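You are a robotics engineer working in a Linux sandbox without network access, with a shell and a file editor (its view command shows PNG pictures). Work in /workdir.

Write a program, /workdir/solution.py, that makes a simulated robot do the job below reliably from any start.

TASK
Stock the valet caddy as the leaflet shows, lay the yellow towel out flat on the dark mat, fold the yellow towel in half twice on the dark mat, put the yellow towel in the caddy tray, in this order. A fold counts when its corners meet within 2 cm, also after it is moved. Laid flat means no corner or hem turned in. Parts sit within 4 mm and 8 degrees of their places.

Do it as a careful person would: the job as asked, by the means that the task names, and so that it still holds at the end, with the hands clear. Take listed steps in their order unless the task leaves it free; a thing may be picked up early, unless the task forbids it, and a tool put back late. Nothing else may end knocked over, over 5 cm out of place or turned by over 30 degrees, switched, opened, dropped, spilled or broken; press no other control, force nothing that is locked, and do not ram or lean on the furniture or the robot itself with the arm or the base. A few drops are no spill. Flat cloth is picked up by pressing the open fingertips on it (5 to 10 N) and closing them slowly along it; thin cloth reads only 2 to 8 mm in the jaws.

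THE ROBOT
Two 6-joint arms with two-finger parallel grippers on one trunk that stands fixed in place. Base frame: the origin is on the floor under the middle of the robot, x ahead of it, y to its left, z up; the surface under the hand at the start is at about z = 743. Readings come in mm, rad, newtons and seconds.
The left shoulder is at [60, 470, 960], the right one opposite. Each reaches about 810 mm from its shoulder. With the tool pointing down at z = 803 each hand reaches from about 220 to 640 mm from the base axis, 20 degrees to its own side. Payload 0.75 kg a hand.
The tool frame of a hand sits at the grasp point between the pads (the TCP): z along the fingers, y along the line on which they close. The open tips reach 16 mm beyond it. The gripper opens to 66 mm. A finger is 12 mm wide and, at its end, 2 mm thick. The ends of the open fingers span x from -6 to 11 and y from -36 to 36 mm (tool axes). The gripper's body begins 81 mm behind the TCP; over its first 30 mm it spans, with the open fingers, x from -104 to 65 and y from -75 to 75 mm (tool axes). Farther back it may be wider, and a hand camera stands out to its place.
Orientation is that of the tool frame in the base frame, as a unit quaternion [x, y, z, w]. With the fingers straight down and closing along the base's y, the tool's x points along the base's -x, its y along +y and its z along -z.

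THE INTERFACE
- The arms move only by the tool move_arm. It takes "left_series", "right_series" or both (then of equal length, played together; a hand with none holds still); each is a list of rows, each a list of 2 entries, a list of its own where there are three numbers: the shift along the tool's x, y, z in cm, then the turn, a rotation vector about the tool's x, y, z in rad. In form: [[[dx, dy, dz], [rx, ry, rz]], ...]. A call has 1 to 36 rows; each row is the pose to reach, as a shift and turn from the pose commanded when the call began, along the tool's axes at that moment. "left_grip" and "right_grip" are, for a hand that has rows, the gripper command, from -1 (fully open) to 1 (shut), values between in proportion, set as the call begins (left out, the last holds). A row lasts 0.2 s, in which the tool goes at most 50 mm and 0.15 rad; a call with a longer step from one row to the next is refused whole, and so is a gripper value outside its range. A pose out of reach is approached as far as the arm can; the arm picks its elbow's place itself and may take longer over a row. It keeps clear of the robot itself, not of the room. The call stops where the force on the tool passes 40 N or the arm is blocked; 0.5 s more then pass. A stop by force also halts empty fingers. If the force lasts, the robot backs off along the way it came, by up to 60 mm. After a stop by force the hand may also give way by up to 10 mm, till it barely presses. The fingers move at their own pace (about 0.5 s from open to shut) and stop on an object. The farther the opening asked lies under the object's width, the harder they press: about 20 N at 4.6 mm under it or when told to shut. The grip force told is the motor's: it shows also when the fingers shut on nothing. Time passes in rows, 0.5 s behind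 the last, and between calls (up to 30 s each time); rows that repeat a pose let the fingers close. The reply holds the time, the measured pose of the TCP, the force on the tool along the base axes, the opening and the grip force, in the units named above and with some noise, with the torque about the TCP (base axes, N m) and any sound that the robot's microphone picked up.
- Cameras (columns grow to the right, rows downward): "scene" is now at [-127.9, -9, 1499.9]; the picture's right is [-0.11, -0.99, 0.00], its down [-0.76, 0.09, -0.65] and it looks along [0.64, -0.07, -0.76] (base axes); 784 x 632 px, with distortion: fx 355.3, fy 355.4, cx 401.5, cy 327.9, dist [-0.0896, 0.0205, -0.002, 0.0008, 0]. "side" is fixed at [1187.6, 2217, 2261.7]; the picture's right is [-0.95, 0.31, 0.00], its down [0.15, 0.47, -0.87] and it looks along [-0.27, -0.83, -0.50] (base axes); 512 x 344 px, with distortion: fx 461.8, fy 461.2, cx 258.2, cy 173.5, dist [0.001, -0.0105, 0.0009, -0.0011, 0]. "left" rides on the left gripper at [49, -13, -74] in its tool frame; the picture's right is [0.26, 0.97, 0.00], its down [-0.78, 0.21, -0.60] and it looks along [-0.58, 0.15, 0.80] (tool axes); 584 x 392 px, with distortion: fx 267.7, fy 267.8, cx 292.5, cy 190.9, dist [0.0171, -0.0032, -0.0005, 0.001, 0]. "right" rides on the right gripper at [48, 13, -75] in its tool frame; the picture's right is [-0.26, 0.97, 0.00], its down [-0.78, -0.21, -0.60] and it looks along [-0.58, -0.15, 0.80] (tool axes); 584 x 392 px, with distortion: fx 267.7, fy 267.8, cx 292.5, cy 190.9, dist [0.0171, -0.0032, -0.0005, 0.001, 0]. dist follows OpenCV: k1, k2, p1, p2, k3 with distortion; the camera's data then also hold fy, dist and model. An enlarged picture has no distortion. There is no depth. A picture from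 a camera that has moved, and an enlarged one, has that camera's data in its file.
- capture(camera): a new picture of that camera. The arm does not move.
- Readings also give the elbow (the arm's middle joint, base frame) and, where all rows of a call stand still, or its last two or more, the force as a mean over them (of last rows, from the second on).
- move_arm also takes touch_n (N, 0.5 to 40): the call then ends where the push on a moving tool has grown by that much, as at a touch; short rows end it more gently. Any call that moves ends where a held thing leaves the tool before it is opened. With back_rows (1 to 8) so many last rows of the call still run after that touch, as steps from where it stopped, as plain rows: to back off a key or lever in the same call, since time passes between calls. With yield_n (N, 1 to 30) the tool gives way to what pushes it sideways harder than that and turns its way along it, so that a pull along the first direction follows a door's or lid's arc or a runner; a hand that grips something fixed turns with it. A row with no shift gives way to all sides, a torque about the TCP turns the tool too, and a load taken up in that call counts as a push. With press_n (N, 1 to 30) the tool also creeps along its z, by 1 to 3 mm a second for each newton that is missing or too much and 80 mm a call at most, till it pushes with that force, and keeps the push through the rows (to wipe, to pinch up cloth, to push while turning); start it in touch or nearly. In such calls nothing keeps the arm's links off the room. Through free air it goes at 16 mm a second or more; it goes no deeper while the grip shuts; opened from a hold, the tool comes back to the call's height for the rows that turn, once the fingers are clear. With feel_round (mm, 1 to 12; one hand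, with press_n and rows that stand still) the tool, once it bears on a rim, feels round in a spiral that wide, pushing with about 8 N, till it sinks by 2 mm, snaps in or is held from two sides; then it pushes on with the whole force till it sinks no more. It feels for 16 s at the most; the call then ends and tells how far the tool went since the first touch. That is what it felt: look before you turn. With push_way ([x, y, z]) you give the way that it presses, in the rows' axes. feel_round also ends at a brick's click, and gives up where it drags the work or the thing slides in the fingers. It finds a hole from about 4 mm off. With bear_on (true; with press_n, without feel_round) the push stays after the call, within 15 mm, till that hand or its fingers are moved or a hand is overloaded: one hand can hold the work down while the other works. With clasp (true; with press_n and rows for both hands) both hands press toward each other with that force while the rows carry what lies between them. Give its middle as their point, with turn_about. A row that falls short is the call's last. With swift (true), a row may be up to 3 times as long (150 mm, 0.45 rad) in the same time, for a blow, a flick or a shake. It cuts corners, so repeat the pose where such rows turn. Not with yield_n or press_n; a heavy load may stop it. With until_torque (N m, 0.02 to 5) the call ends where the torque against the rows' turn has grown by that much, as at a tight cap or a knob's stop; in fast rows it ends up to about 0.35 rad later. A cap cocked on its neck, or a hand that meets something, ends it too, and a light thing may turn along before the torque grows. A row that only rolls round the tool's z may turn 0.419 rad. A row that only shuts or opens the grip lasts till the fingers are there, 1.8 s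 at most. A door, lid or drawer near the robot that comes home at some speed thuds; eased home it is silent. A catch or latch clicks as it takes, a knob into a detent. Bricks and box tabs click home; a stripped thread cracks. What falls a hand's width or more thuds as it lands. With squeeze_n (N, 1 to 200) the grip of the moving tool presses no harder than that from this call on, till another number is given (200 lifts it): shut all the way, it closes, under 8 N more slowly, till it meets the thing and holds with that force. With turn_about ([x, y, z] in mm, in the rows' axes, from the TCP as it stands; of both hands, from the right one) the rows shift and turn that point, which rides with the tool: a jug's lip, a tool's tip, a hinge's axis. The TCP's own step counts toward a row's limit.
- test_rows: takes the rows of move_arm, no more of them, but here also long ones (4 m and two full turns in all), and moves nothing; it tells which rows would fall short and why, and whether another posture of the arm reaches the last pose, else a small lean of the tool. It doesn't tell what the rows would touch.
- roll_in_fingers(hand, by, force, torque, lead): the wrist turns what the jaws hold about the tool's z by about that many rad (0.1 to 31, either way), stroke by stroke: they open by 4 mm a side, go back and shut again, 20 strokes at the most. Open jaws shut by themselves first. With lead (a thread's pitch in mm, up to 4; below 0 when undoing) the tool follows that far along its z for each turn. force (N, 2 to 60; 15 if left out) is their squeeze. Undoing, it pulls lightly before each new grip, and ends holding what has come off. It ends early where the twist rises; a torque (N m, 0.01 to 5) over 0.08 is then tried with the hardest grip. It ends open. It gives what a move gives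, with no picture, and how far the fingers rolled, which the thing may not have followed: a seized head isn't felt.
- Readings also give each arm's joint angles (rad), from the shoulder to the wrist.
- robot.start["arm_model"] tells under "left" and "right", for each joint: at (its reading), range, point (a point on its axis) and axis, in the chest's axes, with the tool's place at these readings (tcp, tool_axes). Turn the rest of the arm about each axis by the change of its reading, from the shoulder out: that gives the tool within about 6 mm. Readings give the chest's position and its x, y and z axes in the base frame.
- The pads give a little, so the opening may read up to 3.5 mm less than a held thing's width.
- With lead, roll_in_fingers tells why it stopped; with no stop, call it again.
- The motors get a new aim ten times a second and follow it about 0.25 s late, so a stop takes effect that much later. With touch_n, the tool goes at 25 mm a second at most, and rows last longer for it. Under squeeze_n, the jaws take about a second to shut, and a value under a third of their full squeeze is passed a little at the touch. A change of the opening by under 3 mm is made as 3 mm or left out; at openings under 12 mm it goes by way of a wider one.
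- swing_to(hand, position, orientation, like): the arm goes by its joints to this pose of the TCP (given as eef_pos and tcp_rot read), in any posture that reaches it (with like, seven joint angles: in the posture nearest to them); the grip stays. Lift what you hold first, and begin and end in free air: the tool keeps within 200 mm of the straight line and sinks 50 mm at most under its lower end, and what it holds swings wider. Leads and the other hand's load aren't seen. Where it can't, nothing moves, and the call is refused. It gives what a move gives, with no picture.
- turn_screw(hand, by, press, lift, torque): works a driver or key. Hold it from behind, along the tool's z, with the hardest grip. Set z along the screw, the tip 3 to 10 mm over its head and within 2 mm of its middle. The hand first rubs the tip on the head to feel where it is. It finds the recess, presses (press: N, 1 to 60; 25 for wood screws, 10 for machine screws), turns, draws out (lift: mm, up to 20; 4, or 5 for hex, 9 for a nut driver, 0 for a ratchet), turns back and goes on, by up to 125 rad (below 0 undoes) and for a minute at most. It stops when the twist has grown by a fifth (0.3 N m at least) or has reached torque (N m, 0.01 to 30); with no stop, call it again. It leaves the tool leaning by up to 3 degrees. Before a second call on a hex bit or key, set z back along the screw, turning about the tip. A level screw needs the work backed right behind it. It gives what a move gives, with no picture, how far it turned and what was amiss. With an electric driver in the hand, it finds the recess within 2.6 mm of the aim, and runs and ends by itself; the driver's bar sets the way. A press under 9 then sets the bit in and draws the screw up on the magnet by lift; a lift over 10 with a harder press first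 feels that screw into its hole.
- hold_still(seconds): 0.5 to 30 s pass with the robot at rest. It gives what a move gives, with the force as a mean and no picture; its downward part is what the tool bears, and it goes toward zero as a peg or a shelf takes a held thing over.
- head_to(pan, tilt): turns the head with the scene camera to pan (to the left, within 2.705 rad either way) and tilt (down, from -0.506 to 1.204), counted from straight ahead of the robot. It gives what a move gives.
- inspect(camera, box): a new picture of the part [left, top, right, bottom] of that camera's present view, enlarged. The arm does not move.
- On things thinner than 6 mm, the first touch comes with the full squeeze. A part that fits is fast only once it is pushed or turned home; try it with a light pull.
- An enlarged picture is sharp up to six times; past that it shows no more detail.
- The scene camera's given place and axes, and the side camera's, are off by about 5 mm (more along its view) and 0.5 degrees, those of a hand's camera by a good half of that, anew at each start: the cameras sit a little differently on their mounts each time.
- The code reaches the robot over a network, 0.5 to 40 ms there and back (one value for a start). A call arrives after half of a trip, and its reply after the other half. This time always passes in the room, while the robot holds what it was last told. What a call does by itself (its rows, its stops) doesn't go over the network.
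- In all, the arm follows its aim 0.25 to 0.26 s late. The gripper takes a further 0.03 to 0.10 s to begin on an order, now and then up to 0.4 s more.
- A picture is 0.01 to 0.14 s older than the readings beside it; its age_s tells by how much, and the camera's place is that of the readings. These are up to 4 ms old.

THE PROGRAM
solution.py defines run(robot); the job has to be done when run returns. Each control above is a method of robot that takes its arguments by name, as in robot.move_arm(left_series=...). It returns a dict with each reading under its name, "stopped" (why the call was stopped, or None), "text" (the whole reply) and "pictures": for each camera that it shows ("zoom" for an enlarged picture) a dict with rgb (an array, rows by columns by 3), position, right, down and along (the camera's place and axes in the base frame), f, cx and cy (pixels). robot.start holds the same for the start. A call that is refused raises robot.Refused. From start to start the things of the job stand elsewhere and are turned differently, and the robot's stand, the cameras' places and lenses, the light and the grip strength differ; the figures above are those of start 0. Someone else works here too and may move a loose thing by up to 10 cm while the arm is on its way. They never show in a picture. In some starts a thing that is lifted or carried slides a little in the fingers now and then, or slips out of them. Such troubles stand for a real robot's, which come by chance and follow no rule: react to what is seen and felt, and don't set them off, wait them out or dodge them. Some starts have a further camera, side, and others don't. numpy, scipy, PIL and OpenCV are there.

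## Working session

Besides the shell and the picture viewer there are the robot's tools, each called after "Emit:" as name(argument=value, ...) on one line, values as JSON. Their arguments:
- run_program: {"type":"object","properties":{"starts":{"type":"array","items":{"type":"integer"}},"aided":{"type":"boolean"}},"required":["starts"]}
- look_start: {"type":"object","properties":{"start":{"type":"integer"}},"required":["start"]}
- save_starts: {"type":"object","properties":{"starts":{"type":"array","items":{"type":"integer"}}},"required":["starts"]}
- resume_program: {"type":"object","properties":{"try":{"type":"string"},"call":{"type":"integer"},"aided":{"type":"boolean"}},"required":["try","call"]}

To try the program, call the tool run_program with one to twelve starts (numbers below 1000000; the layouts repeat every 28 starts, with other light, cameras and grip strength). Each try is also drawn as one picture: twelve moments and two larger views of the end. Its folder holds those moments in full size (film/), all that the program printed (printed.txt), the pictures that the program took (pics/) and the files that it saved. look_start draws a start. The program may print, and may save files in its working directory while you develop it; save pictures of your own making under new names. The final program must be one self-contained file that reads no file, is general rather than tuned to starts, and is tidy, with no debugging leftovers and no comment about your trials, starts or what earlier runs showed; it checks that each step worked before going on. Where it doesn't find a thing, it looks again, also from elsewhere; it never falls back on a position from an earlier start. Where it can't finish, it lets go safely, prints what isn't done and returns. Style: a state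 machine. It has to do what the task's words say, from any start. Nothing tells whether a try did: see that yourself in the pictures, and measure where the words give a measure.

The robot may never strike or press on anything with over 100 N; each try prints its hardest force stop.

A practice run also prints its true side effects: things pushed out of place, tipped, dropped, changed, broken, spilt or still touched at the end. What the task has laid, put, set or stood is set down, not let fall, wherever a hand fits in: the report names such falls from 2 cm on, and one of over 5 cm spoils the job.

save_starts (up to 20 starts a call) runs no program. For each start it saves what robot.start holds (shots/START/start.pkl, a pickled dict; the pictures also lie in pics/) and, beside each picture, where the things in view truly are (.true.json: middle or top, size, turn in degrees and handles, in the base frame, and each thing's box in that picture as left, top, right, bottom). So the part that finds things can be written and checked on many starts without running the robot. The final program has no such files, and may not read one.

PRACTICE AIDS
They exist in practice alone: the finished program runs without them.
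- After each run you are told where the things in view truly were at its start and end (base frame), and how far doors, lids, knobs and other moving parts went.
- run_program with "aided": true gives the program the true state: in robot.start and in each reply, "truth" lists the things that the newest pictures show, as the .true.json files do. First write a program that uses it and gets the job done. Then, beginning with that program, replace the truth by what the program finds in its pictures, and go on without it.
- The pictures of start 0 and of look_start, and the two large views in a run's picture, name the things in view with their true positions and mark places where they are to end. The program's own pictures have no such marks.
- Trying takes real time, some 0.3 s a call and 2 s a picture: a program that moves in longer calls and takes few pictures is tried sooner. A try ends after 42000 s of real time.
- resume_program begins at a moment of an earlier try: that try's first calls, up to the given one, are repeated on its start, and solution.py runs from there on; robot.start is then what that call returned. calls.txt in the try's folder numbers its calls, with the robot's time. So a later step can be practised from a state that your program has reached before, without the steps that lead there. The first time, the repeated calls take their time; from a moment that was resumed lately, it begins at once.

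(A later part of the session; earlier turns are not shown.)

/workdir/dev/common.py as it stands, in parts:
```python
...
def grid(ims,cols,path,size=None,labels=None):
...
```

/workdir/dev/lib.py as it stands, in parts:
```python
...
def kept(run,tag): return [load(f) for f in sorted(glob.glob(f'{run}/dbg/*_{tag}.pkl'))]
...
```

```bash
cd /workdir; cat src/70_cloth.py; sed -n 252,292p src/90_towel_job.py
```

```text
# ---------------------------------------------------------------- handling the towel

PINCH_OPENING = 44.0
SCOOP_OPENING = 38.0
DRAG_OPENING = 16.0
FLAP = 9.0              # the cloth that a pinch leaves beyond its outer fingertip
HEM_GRASP = 26.0        # so much of a hem is between the fingers that have scooped it up
HEM_INSET = 26.0        # and so far from its corner
END_GRASP = 30.0        # so much of the folded towel
STACK_GRASP = 54.0      # and of the twice folded one
STACK_DROP = 114.0      # which then hangs so far below the fingertips
LAYER = 1.9             # the cloth's thickness
DIPS = {0: -0.12, 1: 0.033, 2: 0.135, 4: 0.12}      # a hand's lean with one fingertip on so many layers
PRESS = 6.0             # newtons
CREEP = 2.0             # a hand lands this much farther from its shoulder than it came down
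TRAIL = 9.0             # a pressing hand ends a slide this far short
STILL = np.zeros(2)
AHEAD, LEFTWARD = np.eye(2)


def pinch_place(arm, middle, way, level, yaw, tilt=0.0, stroke=STILL, dip=0.0):
    """The place, with a yaw near the one given, at which the fingertips close along about a way
    on a point, and from which they can make a stroke. The hand leans along its heading by the
    tilt, or more, and along the way by the dip. None if out of reach."""
    azimuth = arm.azimuth(middle)
    yaws = azimuth + wrap(bearing(way) + np.array([0.5, -0.5]) * math.pi - azimuth)
    leans = sorted(np.arange(tilt or -0.35, 0.76, 0.05), key=abs)
    for square in sorted(yaws, key=lambda other: abs(other - yaw)):
        outward = np.sign(math.cos(square - azimuth))
        for askew, lean in itertools.product((0.0, 0.15, -0.15, 0.3, -0.3, 0.45, -0.45, 0.6, -0.6), leans):
            ahead = heading(square + askew)
            place = Place(np.zeros(3), square + askew, outward * lean * ahead + dip * (way @ across(ahead)) * across(ahead))
            place = standing_on(place, at(middle, level))
            ends = [place, place.shifted(at(stroke, 0.0))]
            if (all(clearance(end, PINCH_OPENING, arm.obstacles) > 7 for end in ends)
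                    and arm.reaches(*ends, place.shifted(at(6 * heading(azimuth), 25.0)))):
                return place
    return None


def standing_on(place, point):
    """A place shifted so that the fingertips stand on a point with their lower corners."""
    return place.with_tip(point + 8 * abs(place.axes[2, 0]) * UP)


def land(rig, arm):
    """Presses the fingertips down until they sink no more."""
    for _ in range(4):
        before = arm.place.tip[2]
        rig.press({arm: STILL}, PRESS, rows=6)
        trace('  pressed', arm.place.tip, arm.force)  # dev
        if arm.force[2] > 5 and (arm.place.tip[2] > before - 0.7 or arm.place.tip[2] < CLOTH_Z + 1):
            return


def hover(rig, places, opening, height=55.0):
    """Brings the hands over their places, unless they are there."""
    if not all(places.values()):
        raise Trouble("the towel is out of reach")
    if all(length(arm.place.tip[:2] - place.tip[:2]) < 25 and abs(arm.place.yaw - place.yaw) < 0.3 for arm, place in places.items()):
        return
    for arm in list(places) * (len(places) - 1):
        rig.rest(arm)
    rig.go({arm: [arm.within_reach(stop) for stop in (arm.place.at_height(max(arm.place.point[2], HOVER_Z)),
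                                                      place.at_height(HOVER_Z), place.shifted(height * UP))]
            for arm, place in places.items()}, opening=opening, pause=1)


def press_down(rig, arm, place, opening):
    """Brings the fingertips down on a place until they press there."""
    hover(rig, {arm: place}, opening)
    place = place.shifted(at(-CREEP * heading(arm.azimuth(place.tip)), 0.0))
    rig.go({arm: place.shifted(32 * UP)}, speed=60, opening=opening, pause=2)
    for height in (20, 10, 3):
        if arm.place.tip[2] > place.tip[2] + height + 3:
            rig.move({arm: arm.place.with_tip(place.tip + height * UP)}, speed=40, pause=2)
        trace('  down', arm.place.tip - place.tip, (arm.place.lean - place.lean) * 1000)  # dev
    land(rig, arm)


def close_on(rig, arm, sweep=STILL):
    """Closes the pressing fingertips along the cloth and eases off."""
    rig.press({arm: sweep}, PRESS, rows=7, opening=0.0, squeeze_n=16)
    trace('  pinched', arm.place.tip, arm.width)  # dev
    rig.go({arm: arm.place.shifted(10 * UP)}, speed=50)
    jaws(rig, arm)  # dev


def has_cloth(arm):
    return 0.9 < arm.width < 20


def pinch(rig, arm, place, slide=STILL):
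    """Pinches up the top layer of cloth, which it may first slide off those under it; tells
    whether it was caught."""
    press_down(rig, arm, place, PINCH_OPENING)
    if slide.any():
        rig.press({arm: slide + TRAIL * unit(slide)}, PRESS, rows=10)
    close_on(rig, arm)
    return has_cloth(arm)


def pinch_together(rig, places, opening):
    """Pinches the cloth up with both hands at once."""
    hover(rig, places, opening)
    for arm, place in places.items():
        press_down(rig, arm, place, opening)
    rig.press(dict.fromkeys(places, STILL), PRESS + 2, rows=4)
    trace('ERR landed', *[a.place.tip - p.tip for a, p in places.items()])  # dev
    rig.press(dict.fromkeys(places, STILL), PRESS + 2, rows=9, opening=0.0, squeeze_n=20)
    trace('ERR shut', *[a.place.tip - p.tip for a, p in places.items()], [a.width for a in places])  # dev
    if not all(map(has_cloth, places)):
        rig.press(dict.fromkeys(places, STILL), PRESS, rows=5, opening=opening)
        lift_off(rig, places)
        raise Trouble("the fingers did not catch the towel")


def scoop_place(arm, held, inward, level, layers, yaw, tilt=0.0, grasp=HEM_GRASP, more_dip=0.0):
    """The place at which one fingertip stands on some layers of cloth and the other beside them."""
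    middle = held - (grasp + SCOOP_OPENING - HEM_GRASP) / 2 * inward
    return pinch_place(arm, middle, inward, level + layers * LAYER / 2, yaw, tilt, held - middle,
                       dip=DIPS[layers] + more_dip)


def scoop(rig, arm, place, inward, grasp=HEM_GRASP):
    """Holds the cloth down with one fingertip while the other sweeps its edge up against it;
    returns the point that was held down."""
    press_down(rig, arm, place, grasp + SCOOP_OPENING - HEM_GRASP)
    way = unit(arm.place.axes[:2, 1] * (arm.place.axes[:2, 1] @ inward))
    held = arm.place.tip[:2] + arm.width / 2 * way
    more = 4.0
    if grasp == STACK_GRASP:    # by steps, lest the fingertip on top should shift the layers
        rig.press({arm: more * way}, PRESS, rows=3)
        for opening in np.arange(arm.width - 10, 14, -10):
            rig.press({arm: (5 + more) * way}, PRESS, rows=3, opening=opening)
            more = np.clip(0.7 * ((held - arm.place.tip[:2]) @ way - arm.width / 2), -3, 3)
    close_on(rig, arm, (arm.width / 2 + more) * way)
    trace('  scooped', held, arm.place.tip[:2] - held, arm.width)  # dev
    return held


def lift_off(rig, arms):
    rig.move({arm: arm.within_reach(arm.place.shifted(60 * UP)) for arm in arms}, speed=70)


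def drag_place(arm, point, yaw, stroke=STILL, spare=6.0):
    """The most upright place, with a yaw near the one given, at which the fingertips press on a
    point and can make a stroke with some reach to spare; None if there is none."""
    leans = sorted(plan_grid([-0.6, -0.6], [0.65, 0.65], 0.1).reshape(-1, 2), key=length)
    farther = at(spare * heading(arm.azimuth(point)), 0.0)
    for lean, askew in itertools.product(leans, (0.0, 0.25, -0.25)):
        place = standing_on(Place(point, yaw + askew, lean), point)
        if all(arm.reaches(end, end.shifted(farther)) and clearance(end, DRAG_OPENING, arm.obstacles) > 14
               for end in (place, place.shifted(at(stroke, 0.0)))):
            return place
    return None


class Drag:
    """Fingertips that press on the top layer of cloth and draw it along."""

    def __init__(self, rig, arm, place, opening=DRAG_OPENING):
        press_down(rig, arm, place, opening)
        self.rig, self.arm, self.command = rig, arm, arm.place.tip[:2]

    def __enter__(self):
        return self

    def __exit__(self, *_):
        """Takes the strain off first, so that the hand does not jump as it leaves the cloth."""
        self._steer(self.spot + 0.3 * (self.command - self.spot))
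        lift_off(self.rig, [self.arm])

    @property
    def spot(self):
        return self.arm.place.tip[:2]

    def _steer(self, command):
        shift, self.command = command - self.command, command
        self.rig.press({self.arm: shift}, PRESS, rows=4 + int(length(shift) / 12))

    def to(self, goal, tries=2):
        if clearance(self.arm.place.shifted(at(goal - self.spot, 0.0)), self.arm.width, self.arm.obstacles) < 1:
            raise Trouble(f"the {self.arm.name} hand has no room")
        way = unit(goal - self.spot)
        self._steer(goal + max(0.7 * TRAIL, 0.9 * (self.command - self.spot) @ way) * way)
        for _ in range(tries - 1):
            if length(goal - self.spot) > 2.5:
                self._steer(self.command + goal - self.spot)
        trace('  drag', goal - self.spot, 'lead', self.command - self.spot, self.arm.force)  # dev

    def edges(self, ways):
        """How far the towel reaches from the fingertips along some ways."""
        view = self.rig.look(self.arm)
        keep('pressing', view, tip=self.spot, outwards=ways)  # dev
        points = Outline([view], self.spot, 140).edge_points() - self.spot
        offsets = [(points @ way, np.abs(points @ across(way))) for way in ways]
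        edges = [out[(aside < 18) & (out > aside.clip(5))] for out, aside in offsets]
        if min(map(len, edges)) < 5:
            raise Trouble("the towel's edges are not to be seen")
        return np.array([np.median(edge) for edge in edges])


def over_corner(arm, corner, outwards, level):
    """The place at which to press near a corner with the camera above it."""
    inward, azimuth = -unit(outwards.sum(0)), arm.azimuth(corner)
    roll = np.clip(wrap(bearing(inward) - 0.26 * arm.side - azimuth), -2.6, 2.6)
    return drag_place(arm, at(corner + 60 * inward, level), azimuth + roll, spare=32.0)


def match_edges(rig, arm, place, ways, overhang):
    """Draws the top layer over those under it till it stands out by an overhang along some ways.
    Only the outermost edge shows, so the layer is drawn in till the outline stays, which tells where
    the others end, and out till the outline comes along, which tells where it ends itself. Where
    it is to stand out, it is never drawn in, nor the other way round. Returns the slack that it has gained."""
    for _ in range(3):
        spots, reaches = np.zeros((2, 0, len(ways)))
        with Drag(rig, arm, place) as drag:
            start = drag.spot
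            while len(spots) < 8 and reaches.min(initial=SIDE) > 27:      # else the fingertips begin anew further in
                spots, reaches = np.vstack([spots, ways @ (drag.spot - start)]), np.vstack([reaches, drag.edges(ways)])
                trace('SWEEP', spots[-1], 'reach', reaches[-1], 'edge', (spots + reaches)[-1] - reaches[0], sweep_truth(ways))  # dev
                top_seen = (np.ptp(spots + reaches, axis=0) > 3) | (overhang < 0)
                under_seen = (np.ptp(reaches, axis=0) > 3) | (overhang > 0)
                matched = (spots + reaches).min(0) - reaches.min(0) + overhang
                if top_seen.all() and under_seen.all():
                    drag.to(start + matched @ ways, tries=3)
                    trace('SWEEP end', ways @ (drag.spot - start), matched, sweep_truth(ways))  # dev
                    return spots.max(0) - matched
                if spots.min() < -30:
                    raise Trouble("a corner of the towel is turned in")
                drag.to(start + np.select([~under_seen, ~top_seen], [spots.min(0) - 7, spots.max(0) + 5], matched) @ ways)
    raise Trouble("the towel's corners lie too far apart")


def stroke_out(rig, arm, corner, outward, level):
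    """Strokes a corner flat: one fingertip holds the cloth down while the other slides out over it."""
    stroke = (FULL_OPENING / 2 + TRAIL) * outward
    place = pinch_place(arm, corner - FULL_OPENING * outward, outward, level, arm.azimuth(corner), stroke=stroke, dip=0.04)
    press_down(rig, arm, place, 0.0)
    trace('smoothing', place.lean)  # dev
    for opening in np.linspace(0, FULL_OPENING, 6)[1:]:
        rig.press({arm: stroke / 5}, PRESS, rows=3, opening=opening)
        trace('  smooth', arm.place.tip - at(corner, 0.0), arm.width, arm.force)  # dev
    lift_off(rig, [arm])


def pull_place(arm, point, stroke):
    return drag_place(arm, point, arm.azimuth(point), stroke) or drag_place(arm, point, arm.azimuth(point) / 2, stroke)


def pull_apart(rig, drags):
    """Presses both hands' fingertips on the cloth at their places and slides each in turn by its stroke."""
    hover(rig, {arm: place for arm, (place, _) in drags.items()}, 0.0)
    with Drag(rig, rig.left, drags[rig.left][0], 0.0) as left, Drag(rig, rig.right, drags[rig.right][0], 0.0) as right:
        for drag in (left, right):
            stroke = drags[drag.arm][1]
            if stroke.any():
                drag.to(drag.spot + stroke)


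def lead(rig, tracks, yaws=None, tilts=None, leans=None, speed=130.0, pause=1):
    """Takes the fingertips that hold the towel through points, turning the hands evenly to
    their last yaws, tilts and leans, and leaning them further only where their reach asks it."""
    tracks = {arm: np.vstack([arm.place.tip, points]) for arm, points in tracks.items()}
    legs = np.max([length(np.diff(points, axis=0)) for points in tracks.values()], 0) + 1e-3
    marks = np.r_[0, np.cumsum(legs)]
    stops = np.concatenate([np.linspace(a, b, math.ceil((b - a) / (0.2 * speed)) + 1)[1:]
                            for a, b in zip(marks, marks[1:])])
    paths = {arm: [] for arm in tracks}
    for arm, points in tracks.items():
        start, tilt, lean = arm.place, (tilts or {}).get(arm, 0.0), (leans or {}).get(arm, STILL)
        turn, extra = (yaws or {}).get(arm, start.yaw) - start.yaw, start.lean - tilt * heading(start.yaw)
        for share in stops / marks[-1]:
            tip = np.array([np.interp(share * marks[-1], marks, column) for column in points.T])
            yaw = start.yaw + share * turn
            place = Place(tip, yaw, tilt * heading(yaw) + (1 - share) * extra + share * lean).with_tip(tip)
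            paths[arm].append(arm.within_reach(place).with_tip(tip))
        if min(clearance(place, arm.width, arm.obstacles) for place in paths[arm]) < -3:
            raise Trouble(f"the {arm.name} hand has no room")
    rig.go(paths, speed=1.5 * speed, pause=pause)
    if any(arm.width < 0.5 for arm in tracks):
        raise Trouble("the towel slipped out of the fingers")


def unpinch(rig, outwards):
    """Lands the pinches, which hang low over the bench, backward so that their flaps trail
    outward; then opens the pressing fingers, which draws the pinched loops flat again."""
    paths = {}
    for arm, way in outwards.items():
        here = arm.place
        spot = here.tip[:2] - 12 * way
        place = pinch_place(arm, spot, across(heading(here.yaw)), CLOTH_Z + 6, here.yaw, stroke=40 * way)
        paths[arm] = place if place and abs(place.yaw - here.yaw) < 1 else here.with_tip(at(spot, CLOTH_Z + 6))
    rig.go(paths, speed=50, pause=1)
    for arm in outwards:
        land(rig, arm)
    for opening, slide in ((0.0, 18), (16.0, 9), (32.0, 9), (PINCH_OPENING + 6, 9)):
        rig.press({arm: slide * way for arm, way in outwards.items()}, PRESS, rows=4, opening=opening)
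        trace('  unpinch', *[arm.place.tip for arm in outwards])  # dev
    lift_off(rig, outwards)


def let_lie(rig, outwards, opening=SCOOP_OPENING):
    """Opens the hands and draws each up and outward off the towel."""
    rig.stay(list(outwards), 3, opening=opening)
    rig.go({arm: arm.within_reach(arm.place.shifted(at(20 * way, 45.0))) for arm, way in outwards.items()}, speed=60)


def unroll(rig, ends, way):
    """Lets go of a hem that is laid last, and brushes its curl out along the way."""
    stroke = at((HEM_GRASP + 9) * way, 0.0)
    places = {arm: arm.within_reach(arm.place.with_tip(end + stroke)) for arm, end in ends.items()}
    for share in (0.0, 0.0, 0.3, 0.65, 1.0):
        if share == 0.3:
            rig.stay(list(ends), 3, opening=18.0)
        rig.go({arm: places[arm].with_tip(end + share * stroke) for arm, end in ends.items()}, speed=35, pause=1)
    lift_off(rig, ends)


def span(rig):
    return float(length(rig.left.place.tip - rig.right.place.tip))


def between_hands(rig):
    return (rig.left.place.tip[:2] + rig.right.place.tip[:2]) / 2


def abreast(rig, middles, width, way=LEFTWARD):
    """Tracks for both hands, a width apart about the middles, the left one along the way."""
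    return {arm: np.asarray(middles) + arm.side * width / 2 * at(way, 0.0) for arm in rig.arms}


def hoist(rig, inward, goal, turn, tilts=None):
    """Lifts a hem that both hands hold till the towel hangs free, and turns it on the way to
    a point; returns how far apart the hands are."""
    width, way = span(rig) - 1, bearing(rig.left.place.tip - rig.right.place.tip)
    lifted = at(between_hands(rig) + 50 * inward, goal[2])
    lead(rig, abreast(rig, [lifted], width, heading(way)), tilts=tilts, speed=110)
    shares = np.linspace(0, 1, 7)[1:]
    lead(rig, abreast(rig, lifted + shares[:, None] * (goal - lifted), width, heading(way + shares * turn)),
         {arm: arm.place.yaw + turn for arm in rig.arms}, tilts, speed=100, pause=3)
    return width


def tauten(rig, most):
    """Draws the right hand away from the left till the towel between them is just taut."""
    left, right = rig.arms
    way, pulls = unit(right.place.tip - left.place.tip), []
    while span(rig) < most:
        rig.go({right: right.within_reach(right.place.shifted(8 * way))}, speed=40, pause=1)
        pulls.append((left.force - right.force) @ way / 2)
        trace('  stretch', span(rig), pulls[-1])  # dev
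        if pulls[-1] > min(pulls) + 3.0:
            break
    return span(rig) - 6


def laying(end, way, drop, slide, last_height):
    """The track along a way on which cloth that hangs by the drop below the fingertips is drawn
    out flat, while its low edge trails by the slide."""
    curve = [(0.0, 0.0, 1.0), (0.0, 0.35, 1.0), (0.2, 0.7, 0.85), (0.5, 0.85, 0.68), (0.8, 0.9, 0.41),
             (0.94, 0.95, 0.21), (1.0, 1.0, 0.0)]
    track = np.array([at(end - ((1 - a) * drop + (1 - b) * slide) * way, MAT_Z + max(c * drop, last_height))
                      for a, b, c in curve])
    track[0, 2] += 35
    track[:, 0] = track[:, 0].clip(DECK_X + 62, min(640, 745 + end[1]))
    return track


def skimming(end, way, drop):
    """The like for cloth that hangs double: it lands at a shallow slope, so that both hems trail."""
    curve = [(-30, drop + 25), (-30, drop + 8), (65, drop - 28), (0.8 * drop, 0.45 * drop), (drop, 12.0)]
    return np.array([at(end + (run - drop) * way, MAT_Z + height) for run, height in curve])


def over_rim(end, way):
    """The track along a way on which the folded towel is drawn into the tray. It comes in low, so that
    the tray's wall brushes its corners back."""
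    curve = [(-56, STACK_DROP - 14), (25, STACK_DROP - 22), (48, 68), (68, 48), (80, 22), (98, 5), (128, -7)]
    return np.array([at(end + (run - curve[-1][0]) * way, RIM_Z + height) for run, height in curve])


        lead(rig, abreast(rig, track[:1], width), pause=4)
        towel('hang'); trace('ERR tips', rig.left.place.tip, rig.right.place.tip)  # dev
        lead(rig, abreast(rig, track[1:], width), leans=dict.fromkeys(rig.arms, -pitch * way), speed=110)
        towel('laid')  # dev
        return abreast(rig, at(track[-1], CLOTH_Z + 5), width)

    def spread(self):
        """Turns the towel over by its near hem, so that what was tucked under comes to lie on top.
        The scooped hem keeps a crease and is left standing up as a lip."""
        self.spreads += 1
        self.inset = 22.0 + min(self.towel.raggedness(NEAR_HEM, 60) / 2, 18)
        middle = self.on_mat_near(EASY_REACH).clip([0, -25], [413, 25])
        unroll(self.rig, self.turn_over(NEAR_HEM, [HEM_GRASP], middle, 0.0), AHEAD)
        return State.FIND_TOWEL

    def turn_back(self):
        """Turns the towel over onto the mat by the lip, which bends the crease out of it."""
        middle, self.lip = self.on_mat_near(EASY_REACH + [12, 0]), False
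        room = middle[0] - SIDE / 2 - DECK_X
        self.turn_over(FAR_HEM, [-8.0, HEM_GRASP], middle, 0.3 if room > 110 else 0.05)
        let_lie(self.rig, dict.fromkeys(self.rig.arms, -AHEAD), 20.0)
        return State.FIND_TOWEL

    def fold_once(self):
        """Pinches the towel up along its middle, so that its halves fall together, and lays it
        down with its ends near and far and its open side to the right."""
        rig, corners = self.rig, self.towel.quad()
        near_end = max(DECK_X + 105, self.mat.origin[0] - MAT_HALF[0] + 25)
        end = self.free_near([near_end + SIDE / 2, max(-40, self.mat.origin[1] - 50)], 244.0).clip(None, [math.inf, 0])
        sides = corners[:2].mean(0), corners[2:].mean(0)
        line = unit(sides[0] - sides[1])
        c = towel('before'); Dev.before = c; trace('ERR true', corners.mean(0) - c[:, :2].mean(0))  # dev
        pinch_together(rig, {arm: pinch_place(arm, side - arm.side * 50 * line, across(line), CLOTH_Z, -math.pi / 2)
                             for arm, side in zip(rig.arms, sides)}, RIDGE_OPENING)
        track, tilts = skimming(end, LEFTWARD, SIDE / 2 - 14), {rig.left: 0.25}
        self.left_at, self.shunned, self.layered = end - SIDE / 6 * LEFTWARD, end, True
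        width = hoist(rig, STILL, at(end - 60 * LEFTWARD, track[0, 2] + 10), wrap(math.pi - bearing(line)), tilts)
        lead(rig, abreast(rig, track[:1], width, -AHEAD), tilts=tilts, speed=80, pause=3)
        towel('hung'); trace('ERR end', end, rig.left.place.tip, rig.right.place.tip); jaws(rig, rig.left); jaws(rig, rig.right)  # dev
        lead(rig, abreast(rig, track[1:], width, -AHEAD), tilts=tilts, speed=80)
        towel('fold1')  # dev
```

```bash
cd /workdir; cat dev/hooks.py; cat dev/t6.py; cat dev/mkres.py | head -40; ls runs | tail -30
```

```text
# ---- development hooks
import pickle as _pickle, time as _time, os as _os, traceback as _tb
class Dev:
    cur=None; first=0
    def __init__(s,robot):
        s._r=robot; s.start=robot.start; s.Refused=robot.Refused; s.n=0; s.t=robot.start.get('time',0); s.t0=_time.time()
        s.f=open('log.txt','w'); s.T={}; s.calls=open('calls.pkl','wb'); Dev.cur=s; s._note('start',{},robot.start); s.k=0; s.pics=[]
        _os.makedirs('dbg',exist_ok=True)
    def _note(s,name,kw,r):
        for t in r.get('truth') or []: s.T[t['name']]=t
        s.t=r.get('time',s.t)
        _pickle.dump((s.n,name,kw,{k:v for k,v in r.items() if k!='pictures'}),s.calls); s.calls.flush()
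    def __getattr__(s,name):
        def call(**kw):
            s.n+=1; r=getattr(s._r,name)(**kw); s._note(name,kw,r)
            extra=[l for l in r['text'].split('\n') if any(w in l for w in ('stopped','reach','sound','heard','left the','slip','thud','click')) and 'as much as was asked' not in l]
            if extra and name!='test_rows': trace('   !',name,' | '.join(extra)[:260])
            return r
        return call
def _fmt(a):
    if isinstance(a,np.ndarray): return str(np.round(a.astype(float),1 if np.abs(a).max(initial=0)>5 else 2).tolist()).replace(' ','')
    if isinstance(a,(float,np.floating)): return '%.2f'%a
    if isinstance(a,(list,tuple)): return '['+','.join(_fmt(x) for x in a)+']'
    return str(a)
def trace(*a):
    s=Dev.cur; print(f'[{s.n+Dev.first} {s.t:.0f}s {_time.time()-s.t0:.0f}r]',*[_fmt(x) for x in a],file=s.f,flush=True)
def keep(tag,obj=None,**kw):
    """saves views (as png + pickle) or other objects"""
    s=Dev.cur; s.k+=1; base=f'dbg/{s.k:03d}_{tag}'
    def pack(o):
        if isinstance(o,View):
            d=dict(o.__dict__); d['rgb']=cv2.imencode('.png',o.rgb)[1]; d['free']=cv2.imencode('.png',o.free.astype(np.uint8))[1]
            return ('View',{k:v for k,v in d.items() if k in('rgb','free','origin','axes','lens','distortion','size','joints','eye')})
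        if isinstance(o,(Frame,Place)): return (type(o).__name__,dict(o.__dict__))
        if isinstance(o,Arm): return o.name
        if isinstance(o,(list,tuple)): return [pack(x) for x in o]
        if isinstance(o,dict): return {pack(k):pack(x) for k,x in o.items()}
        return o
    _pickle.dump(dict(obj=pack(obj),truth=dict(s.T),n=s.n,**pack(kw)),open(base+'.pkl','wb'))
def refresh_truth():
    s=Dev.cur; s.capture(camera='scene'); return s.T
def snap(tag,c,h):
    """scene zoom for my own eyes"""
    s=Dev.cur; v=View(s.start['pictures']['scene']) if 'scene' in s.start['pictures'] else getattr(s,'_sv',None) if '_sv' in s.__dict__ else None
    if v is None: v=s._sv=View(s.capture(camera='scene')['pictures']['scene'])
    P=np.array([[c[0]+a*h[0],c[1]+b*h[1],c[2]+e*h[2]] for a in (-1,1) for b in (-1,1) for e in (-1,1)])
    uv=v.project(P); lo=np.maximum(uv.min(0),0); hi=np.minimum(uv.max(0),[783,631])
    z=View(s.inspect(camera='scene',box=[int(lo[0]),int(lo[1]),int(hi[0]),int(hi[1])])['pictures']['zoom']); keep(tag,z); return z
def guarded(fn):
    def run(robot):
        d=Dev(robot)
        try: fn(d)
        except Exception: trace('CRASH',_tb.format_exc()[-900:]); print('CRASH',_tb.format_exc()[-200:])
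        trace('end')
    return run
def report(part):
    if not Dev.cur.T: return
    T=refresh_truth(); t=T['valet caddy']; F=Frame(np.array(t['centre'][:2]),math.radians(t['yaw']))
    trace('RESULT',part.colour,F.local(T[part.name]['centre']),T[part.name]['centre'][2],T[part.name]['tilt'],t['centre'])
def towel(tag=''):
    T=refresh_truth(); t=T['yellow towel']; c=np.array(t['own_corners'])
    trace('TOWEL',tag,c,'open',t['lies_open'],'top',t['top_z'],{k:v for k,v in t.items() if k not in('name','centre','corners','top_z','own_corners','lies_open','box')})
    return c
def save_job(job,name='job'):
    rig=job.rig
    d=dict(start={k:v for k,v in Dev.cur.start.items() if k!='pictures'},arms=[dict(offsets=a.offsets,mount=a.mount,lag=a.lag,gains=a.gains) for a in rig.arms],
           mat=(job.mat.origin,job.mat.yaw),caddy=(job.caddy.origin,job.caddy.yaw) if job.caddy else None,n=Dev.cur.n,first=Dev.first)
    _pickle.dump(d,open(name+'.pkl','wb')); trace('SAVED',name)
def scene(mat,tag,z=800.,h=(260,330,80)): return snap(tag,at(mat.origin+[0,40],z),h)
def jaws(rig,arm,tag='jaws'):
    if not Dev.jaws: return
    u,w=(292+(35 if arm.name=='left' else -35)*0,150)
    z=rig._true_view(arm,Dev.cur.inspect(camera=arm.name,box=[u-110,w-100,u+110,w+120])['pictures']['zoom']); keep(tag,z)
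Dev.jaws=True
def fold_dist(c):
    d=length(c[:,None]-c[None]); return np.round(d[np.triu_indices(4,1)])
def closeup(rig,arm,p,tag='close',half=45):
    try:
        pl=arm.viewpoints(p,260,HOVER_Z-20)[0]; rig.travel(arm,pl,height=HOVER_Z,opening=FULL_OPENING,pause=2)
    except (Trouble,IndexError) as t: trace('no closeup',t); return
    v=rig.look(arm); P=np.array(p)+half*np.array([[1,1,0],[1,-1,0],[-1,1,0],[-1,-1,0],[0,0,.6]]); keep(tag,rig.enlarge(arm,v,P),p=p)
def sweep_truth(outwards):
    T=refresh_truth()
    if not T: return ''
    d=Dev.before[:,:2]-Dev.before[:,:2].mean(0); L=np.array(T['yellow towel']['own_corners'])[[int((d@w).argmax()) for w in ([1,-1],[-1,-1],[-1,1],[1,1])]]
    tip=Dev.rig.right.place.tip
    return ' '.join('L%d(%s,z%d)'%(i+1,','.join('%d'%round(v) for v in outwards@(p-tip)[:2]),round(p[2]-MAT_Z)) for i,p in enumerate(L) if length(p-tip)<150)
_rig_init=Rig.__init__
def _rig_new(s,r): _rig_init(s,r); Dev.rig=s
Rig.__init__=_rig_new
def hanging(rig,arm,dz):
    snap('hang',arm.place.tip-[0,0,dz],(90,90,70)); keep('hang',rig.look(arm))
"""t6.py RUN.. : widths during the stow and each layer's corner (u to the open side, v behind the fingertips) when held and when laid"""
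import sys,glob,re,pickle,numpy as np
for n in sys.argv[1:]:
  for r in sorted(glob.glob(f'/workdir/runs/{n}*')):
    C=None
    try: L=open(r+'/log.txt').read().split('\n')
    except OSError: continue
    if not any('TOWEL before' in l for l in L): continue
    for l in L:
        g=lambda:np.array(eval(re.search(r'\[\[.*?\]\]',l)[0]))
        if 'TOWEL before' in l:
            B=g(); d=B[:,:2]-B[:,:2].mean(0); I=[int((d@w).argmax()) for w in ([1,-1],[-1,-1],[-1,1],[1,1])]
        if 'TOWEL held3' in l: H=g()[I]; n0=int(l[1:].split()[0])
        if 'SQUEEZE' in l: print(l.split('] ')[1],end=' ')
        if 'TOWEL in ' in l:
            n1=int(l[1:].split()[0]); E=g()[I]
            if C is None:
                f=open(r+'/calls.pkl','rb'); C=[]
                while True:
                    try: C.append(pickle.load(f))
                    except EOFError: break
            o=int(L[0][1:].split()[0]); o=o if o>50 else 0; cs=[c[3] for c in C[n0-o-2:n1-o] if 'right_width' in c[3]]
            if len(cs)<4: continue
            p0,p1,pa=[np.array(cs[i]['right_eef_pos'][:2]) for i in (1,-1,-2)]; v=(pa-p1)/np.linalg.norm(pa-p1); u=np.array([v[1],-v[0]])
            h=(H[:,:2]-p0)@np.array([[0,-1],[1,0]]).T; e=(E[:,:2]-p1)@np.array([u,v]).T
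            print(r[-12:],' '.join('%.1f'%c['right_width'] for c in cs).ljust(28),'held',' '.join('%d,%d'%tuple(x) for x in h[1:]-h[0]).ljust(22),'laid %d,%d |'%tuple(e[0]),' '.join('%d,%d'%tuple(x) for x in e[1:]-e[0]))
"""mkres.py run:call ... -> exp/res.py, the calibration that resumed experiments need"""
from lib import *
import base64
out=[]
for a in sys.argv[1:]:
    run,call=a.split(':'); r='/workdir/runs/'+run; d=pickle.load(open(r+'/job.pkl','rb'))
    off=d.get('first',0)
    rep=[c[3] for c in calls(r) if c[0]+off<=int(call) and 'left_eef_pos' in c[3]][-1]
    st={k:d['start'][k] for k in ('arm_model','chest position')}
    out.append(dict(key=np.r_[rep['left_eef_pos'],rep['right_eef_pos']],start=st,arms=d['arms'],mat=d['mat'],caddy=d['caddy'],call=int(call),name=a))
open('/workdir/exp/res.py','w').write('''
import base64 as _b
_RES=_pickle.loads(_b.b64decode(%r))
def resumed(robot,cls):
    s=robot.start; d=min(_RES,key=lambda d:length(d['key']-np.r_[s['left_eef_pos'],s['right_eef_pos']]))
    robot.start={**s,**d['start'],'pictures':{n:robot.capture(camera=n)['pictures'][n] for n in ('left','right')}}
    job=cls(robot); Dev.first=d['call']; job.resume_name=d['name']; trace('RESUMED',d['name'])
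    for a,c in zip(job.rig.arms,d['arms']): a.offsets,a.mount,a.gains=c['offsets'],c['mount'],c['gains']
    job.mat=Frame(*d['mat']); job.caddy=Frame(*d['caddy']); save_job(job)
    return job
'''%base64.b64encode(pickle.dumps(out)))
136_start405
136_start407
136_start411
136_start414
136_start416
137_start421
137_start424
137_start425
137_start426
137_start428
137_start430
137_start431
137_start433
137_start436
137_start439
137_start444
137_start445
138_start448
138_start450
138_start451
138_start455
138_start457
138_start460
138_start462
138_start463
138_start465
138_start466
138_start470
138_start471
139_start433
```

```bash
cd /workdir/dev; python3 t6.py 135 136 137 138 139; cat vd.py; grep -n "scooped\|press \|pinched\|pressed" ../runs/139_start433/log.txt | head -30; python3 vd.py 139 hang 4
```

```text
135_start375 5.9 5.6 5.6 5.3 5.3 5.3      held 5,0 -3,11 -6,2         laid 44,121 | 28,0 29,-1 22,-7
136_start397 6.7 5.8 5.8 5.2 5.2 5.2      held 4,10 7,-1 16,0         laid 69,114 | 11,-4 15,-12 25,-22
137_start421 7.8 6.1 6.1 5.8 5.8 5.8      held 1,10 5,9 1,9           laid 74,111 | 4,-1 2,0 3,-6
137_start424 11.6 6.1 5.1 4.1 4.1 4.1     held 5,5 9,5 8,-9           laid 87,120 | 8,-4 11,-15 3,-27
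137_start426 5.7 5.4 5.4 4.5 4.2 4.2 4.2  held -4,11 -3,2 -4,-2       laid 68,121 | 0,0 -2,-12 2,-28
137_start430 6.7 6.4 6.4 2.0 2.0 2.3      held 2,10 2,10 -4,5         laid 22,127 | -64,-23 -87,60 34,-17
137_start433 7.4 6.6 6.6 5.9 5.9 5.9      held 1,6 -1,-6 2,-16        laid 58,140 | -73,-4 -67,77 2,-34
137_start436 7.4 5.9 5.9 5.5 5.5 5.9      held 0,5 6,16 8,14          laid 69,117 | 6,-4 4,0 8,-4
137_start439 8.2 7.3 7.3 7.3 7.3 7.3      held 2,7 8,9 3,-3           laid 68,114 | -17,4 -1,3 2,-13
137_start444 3.4 3.1 3.1 3.1 3.4 3.4 3.4  held -8,14 -3,4 -7,4        laid 79,124 | -21,8 -18,-4 -17,-15
137_start445 7.2 6.7 6.7 5.8 5.8 5.8      held 12,5 19,8 22,4         laid 83,114 | 0,-1 12,-10 13,-18
138_start451 7.0 6.1 6.1 2.2 2.2 2.2      held 42,-15 47,-7 42,-29    laid 26,134 | -101,-19 -15,33 35,-40
138_start455 10.9 9.3 9.3 3.2 3.2 3.2 3.5 held 1,10 1,7 2,4           laid 62,135 | -10,-1 -23,-3 6,-23
138_start457 4.3 4.3 4.3 4.3 4.3 4.3 4.3  held 61,-14 67,-18 54,-42   laid 49,115 | 13,3 23,0 17,-26
138_start457 7.9 7.3 7.3 5.9 5.3 5.3 5.3  held -10,3 14,14 10,-3      laid 64,106 | -11,0 5,11 6,-4
138_start460 6.6 6.6 6.6 5.9 5.9 5.9      held -1,6 -2,-1 -155,-115   laid 73,115 | 3,1 -3,0 -156,-102
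138_start460 9.6 7.6 7.6 5.3 5.3 5.3      held -1,16 1,13 -5,16       laid 61,121 | 13,8 22,-7 20,-6
138_start462 3.2 3.2 3.2 3.2 3.2 3.2 3.3  held 3,-9 -21,-14 -9,-15    laid 68,132 | 12,-15 0,-31 15,-60
138_start463 6.1 5.9 5.9 5.7 5.7 5.7      held -1,1 -16,-9 7,-17      laid 83,116 | 0,-5 -8,-18 7,-29
138_start466 7.7 7.4 7.3 6.3 6.2 6.2      held -2,11 -4,9 -5,2        laid 70,134 | -71,-28 -92,52 -19,-22
138_start466 7.5 6.7 6.7 6.6 6.6 6.6      held -2,5 -5,-7 -11,-7      laid 70,133 | -81,-20 -90,35 -24,-27
138_start470 5.3 3.3 3.7 3.7 3.7 3.7      held 26,-3 14,0 30,-18      laid 53,123 | 26,-1 17,-3 36,-33
138_start471 9.9 5.5 5.5 5.3 5.3 5.3      held -3,7 3,6 1,6           laid 75,110 | 2,-2 0,0 0,-1
139_start433 7.0 6.6 7.0 5.9              held 0,7 -1,-3 2,-12        laid -49,19 | 45,36 100,-21 -23,38
"""vd.py RUN tag cols : a kept picture of each start"""
from lib import *
import glob
ims=[];lab=[]
for r in sorted(glob.glob(f'/workdir/runs/{int(sys.argv[1]):03d}_start*')):
    for k in sorted([k for t in sys.argv[2].split(',') for k in kept(r,t)],key=lambda k:k['n']): ims.append(k['obj'].rgb); lab.append(r.split('start')[1]+' '+str(k['n']))
c=int(sys.argv[3]); grid(ims,c,'/workdir/view/a.png',size=(1500//c,1200//c),labels=lab)
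11:[698 1104s 24r] press [303.1,-112.6,747.6] 65.90 [-6.9,-10.0,12.7]
12:[698 1104s 24r]   pressed [303.1,-112.6,747.6] [-6.9,-10.0,12.7]
13:[700 1106s 29r] press [303.1,-112.7,747.7] 65.90 [-5.3,-6.5,9.0]
14:[700 1106s 29r]   pressed [303.1,-112.7,747.7] [-5.3,-6.5,9.0]
15:[702 1107s 32r] press [305.2,-112.2,747.6] 65.90 [-7.8,-11.3,8.2]
16:[704 1108s 36r] press [310.8,-110.8,746.9] 56.60 [-11.3,-9.6,8.9]
18:[706 1109s 40r] press [312.4,-111.1,746.2] 45.20 [-1.6,-1.7,2.9]
19:[708 1110s 44r] press [316.3,-110.7,745.6] 35.50 [-6.3,-7.8,11.6]
21:[710 1112s 50r] press [320.3,-109.5,745.0] 25.00 [-0.8,-1.4,1.3]
22:[712 1113s 56r] press [324.1,-108.5,745.0] 15.60 [-7.1,-7.3,10.2]
23:[714 1115s 67r] press [333.1,-106.1,745.7] 7.00 [-8.8,-6.8,7.7]
24:[714 1115s 67r]   pinched [333.1,-106.1,745.7] 7.00
25:[715 1116s 70r]   scooped [336.0,-114.8] [-0.2,5.3] 6.60
```

View /workdir/view/a.png

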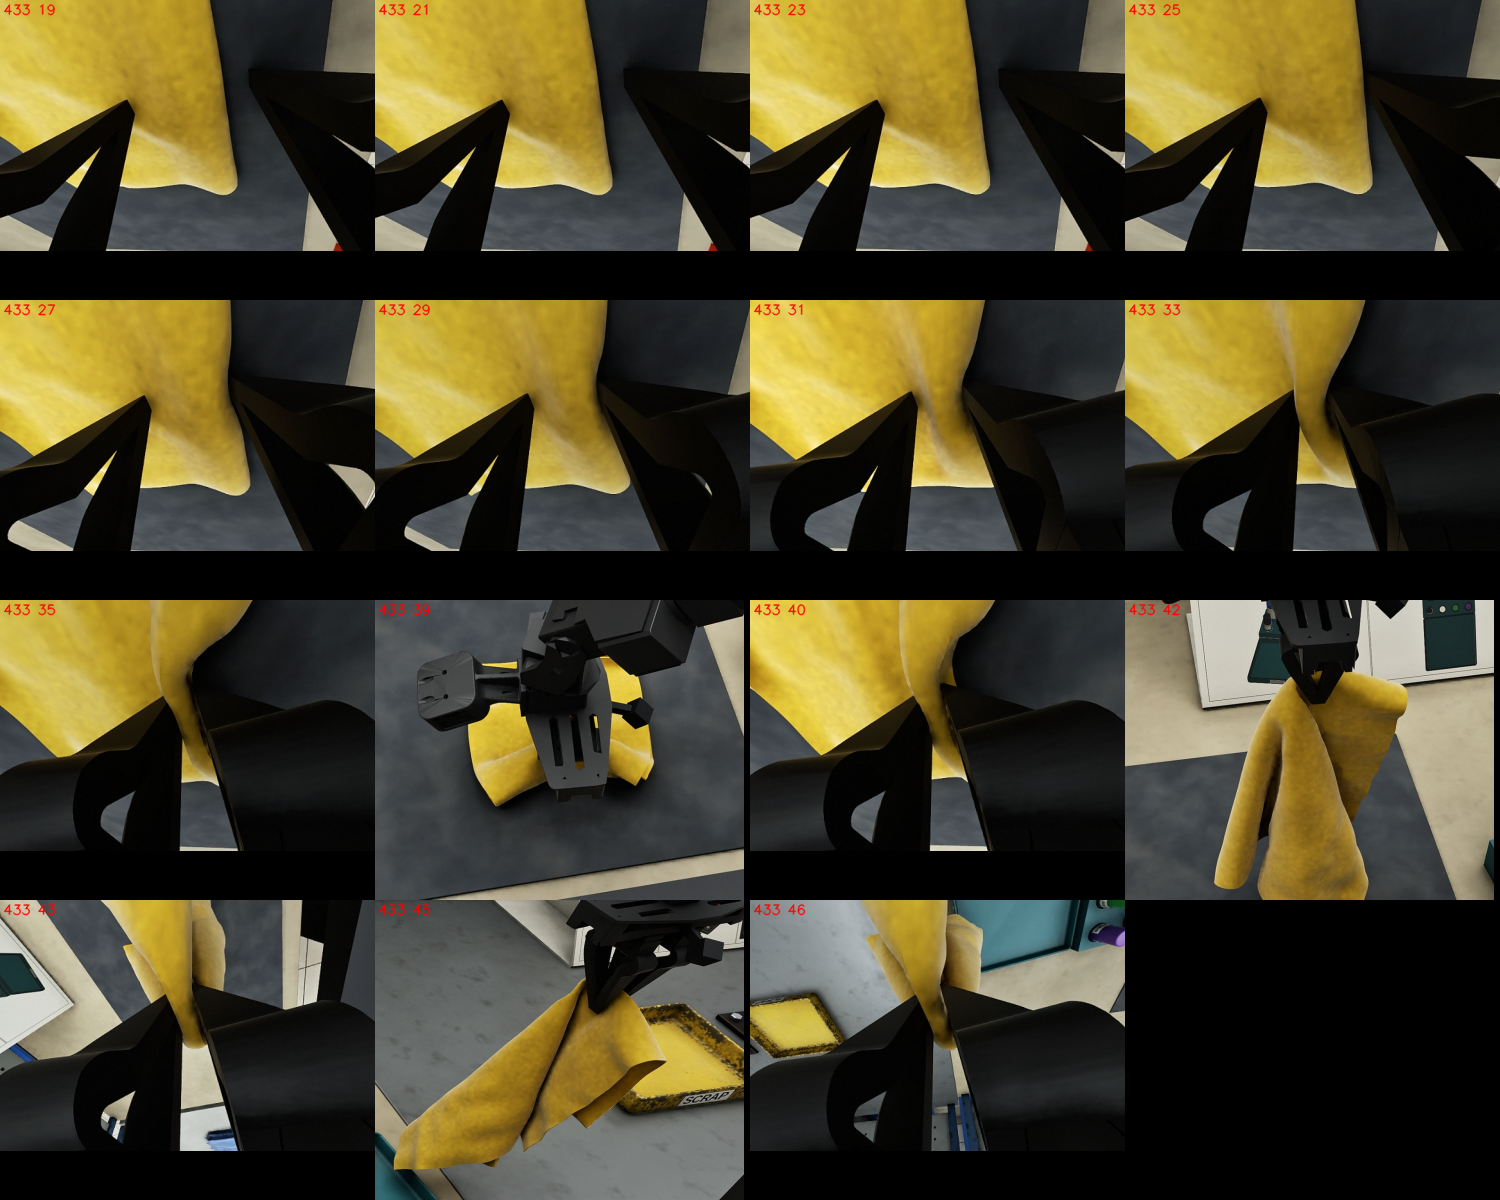

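```bash
cd /workdir/dev; cat > vh.py <<'E'
from lib import *
import glob
ims=[];lab=[]
for a in sys.argv[2:]:
  for r in sorted(glob.glob(f'/workdir/runs/{a}*')):
    ks=sorted(kept(r,'hang'),key=lambda k:k['n'])
    for i,k in enumerate(ks):
        if i%6 in (1,2,4): ims.append(k['obj'].rgb); lab.append(r.split('/')[-1][:3]+' '+r.split('start')[1]+' '+str(k['n']))
c=int(sys.argv[1]); grid(ims,c,'/workdir/view/a.png',size=(1800//c,1600//c),labels=lab)
E
python3 vh.py 9 138
```

```text
(no output)
```

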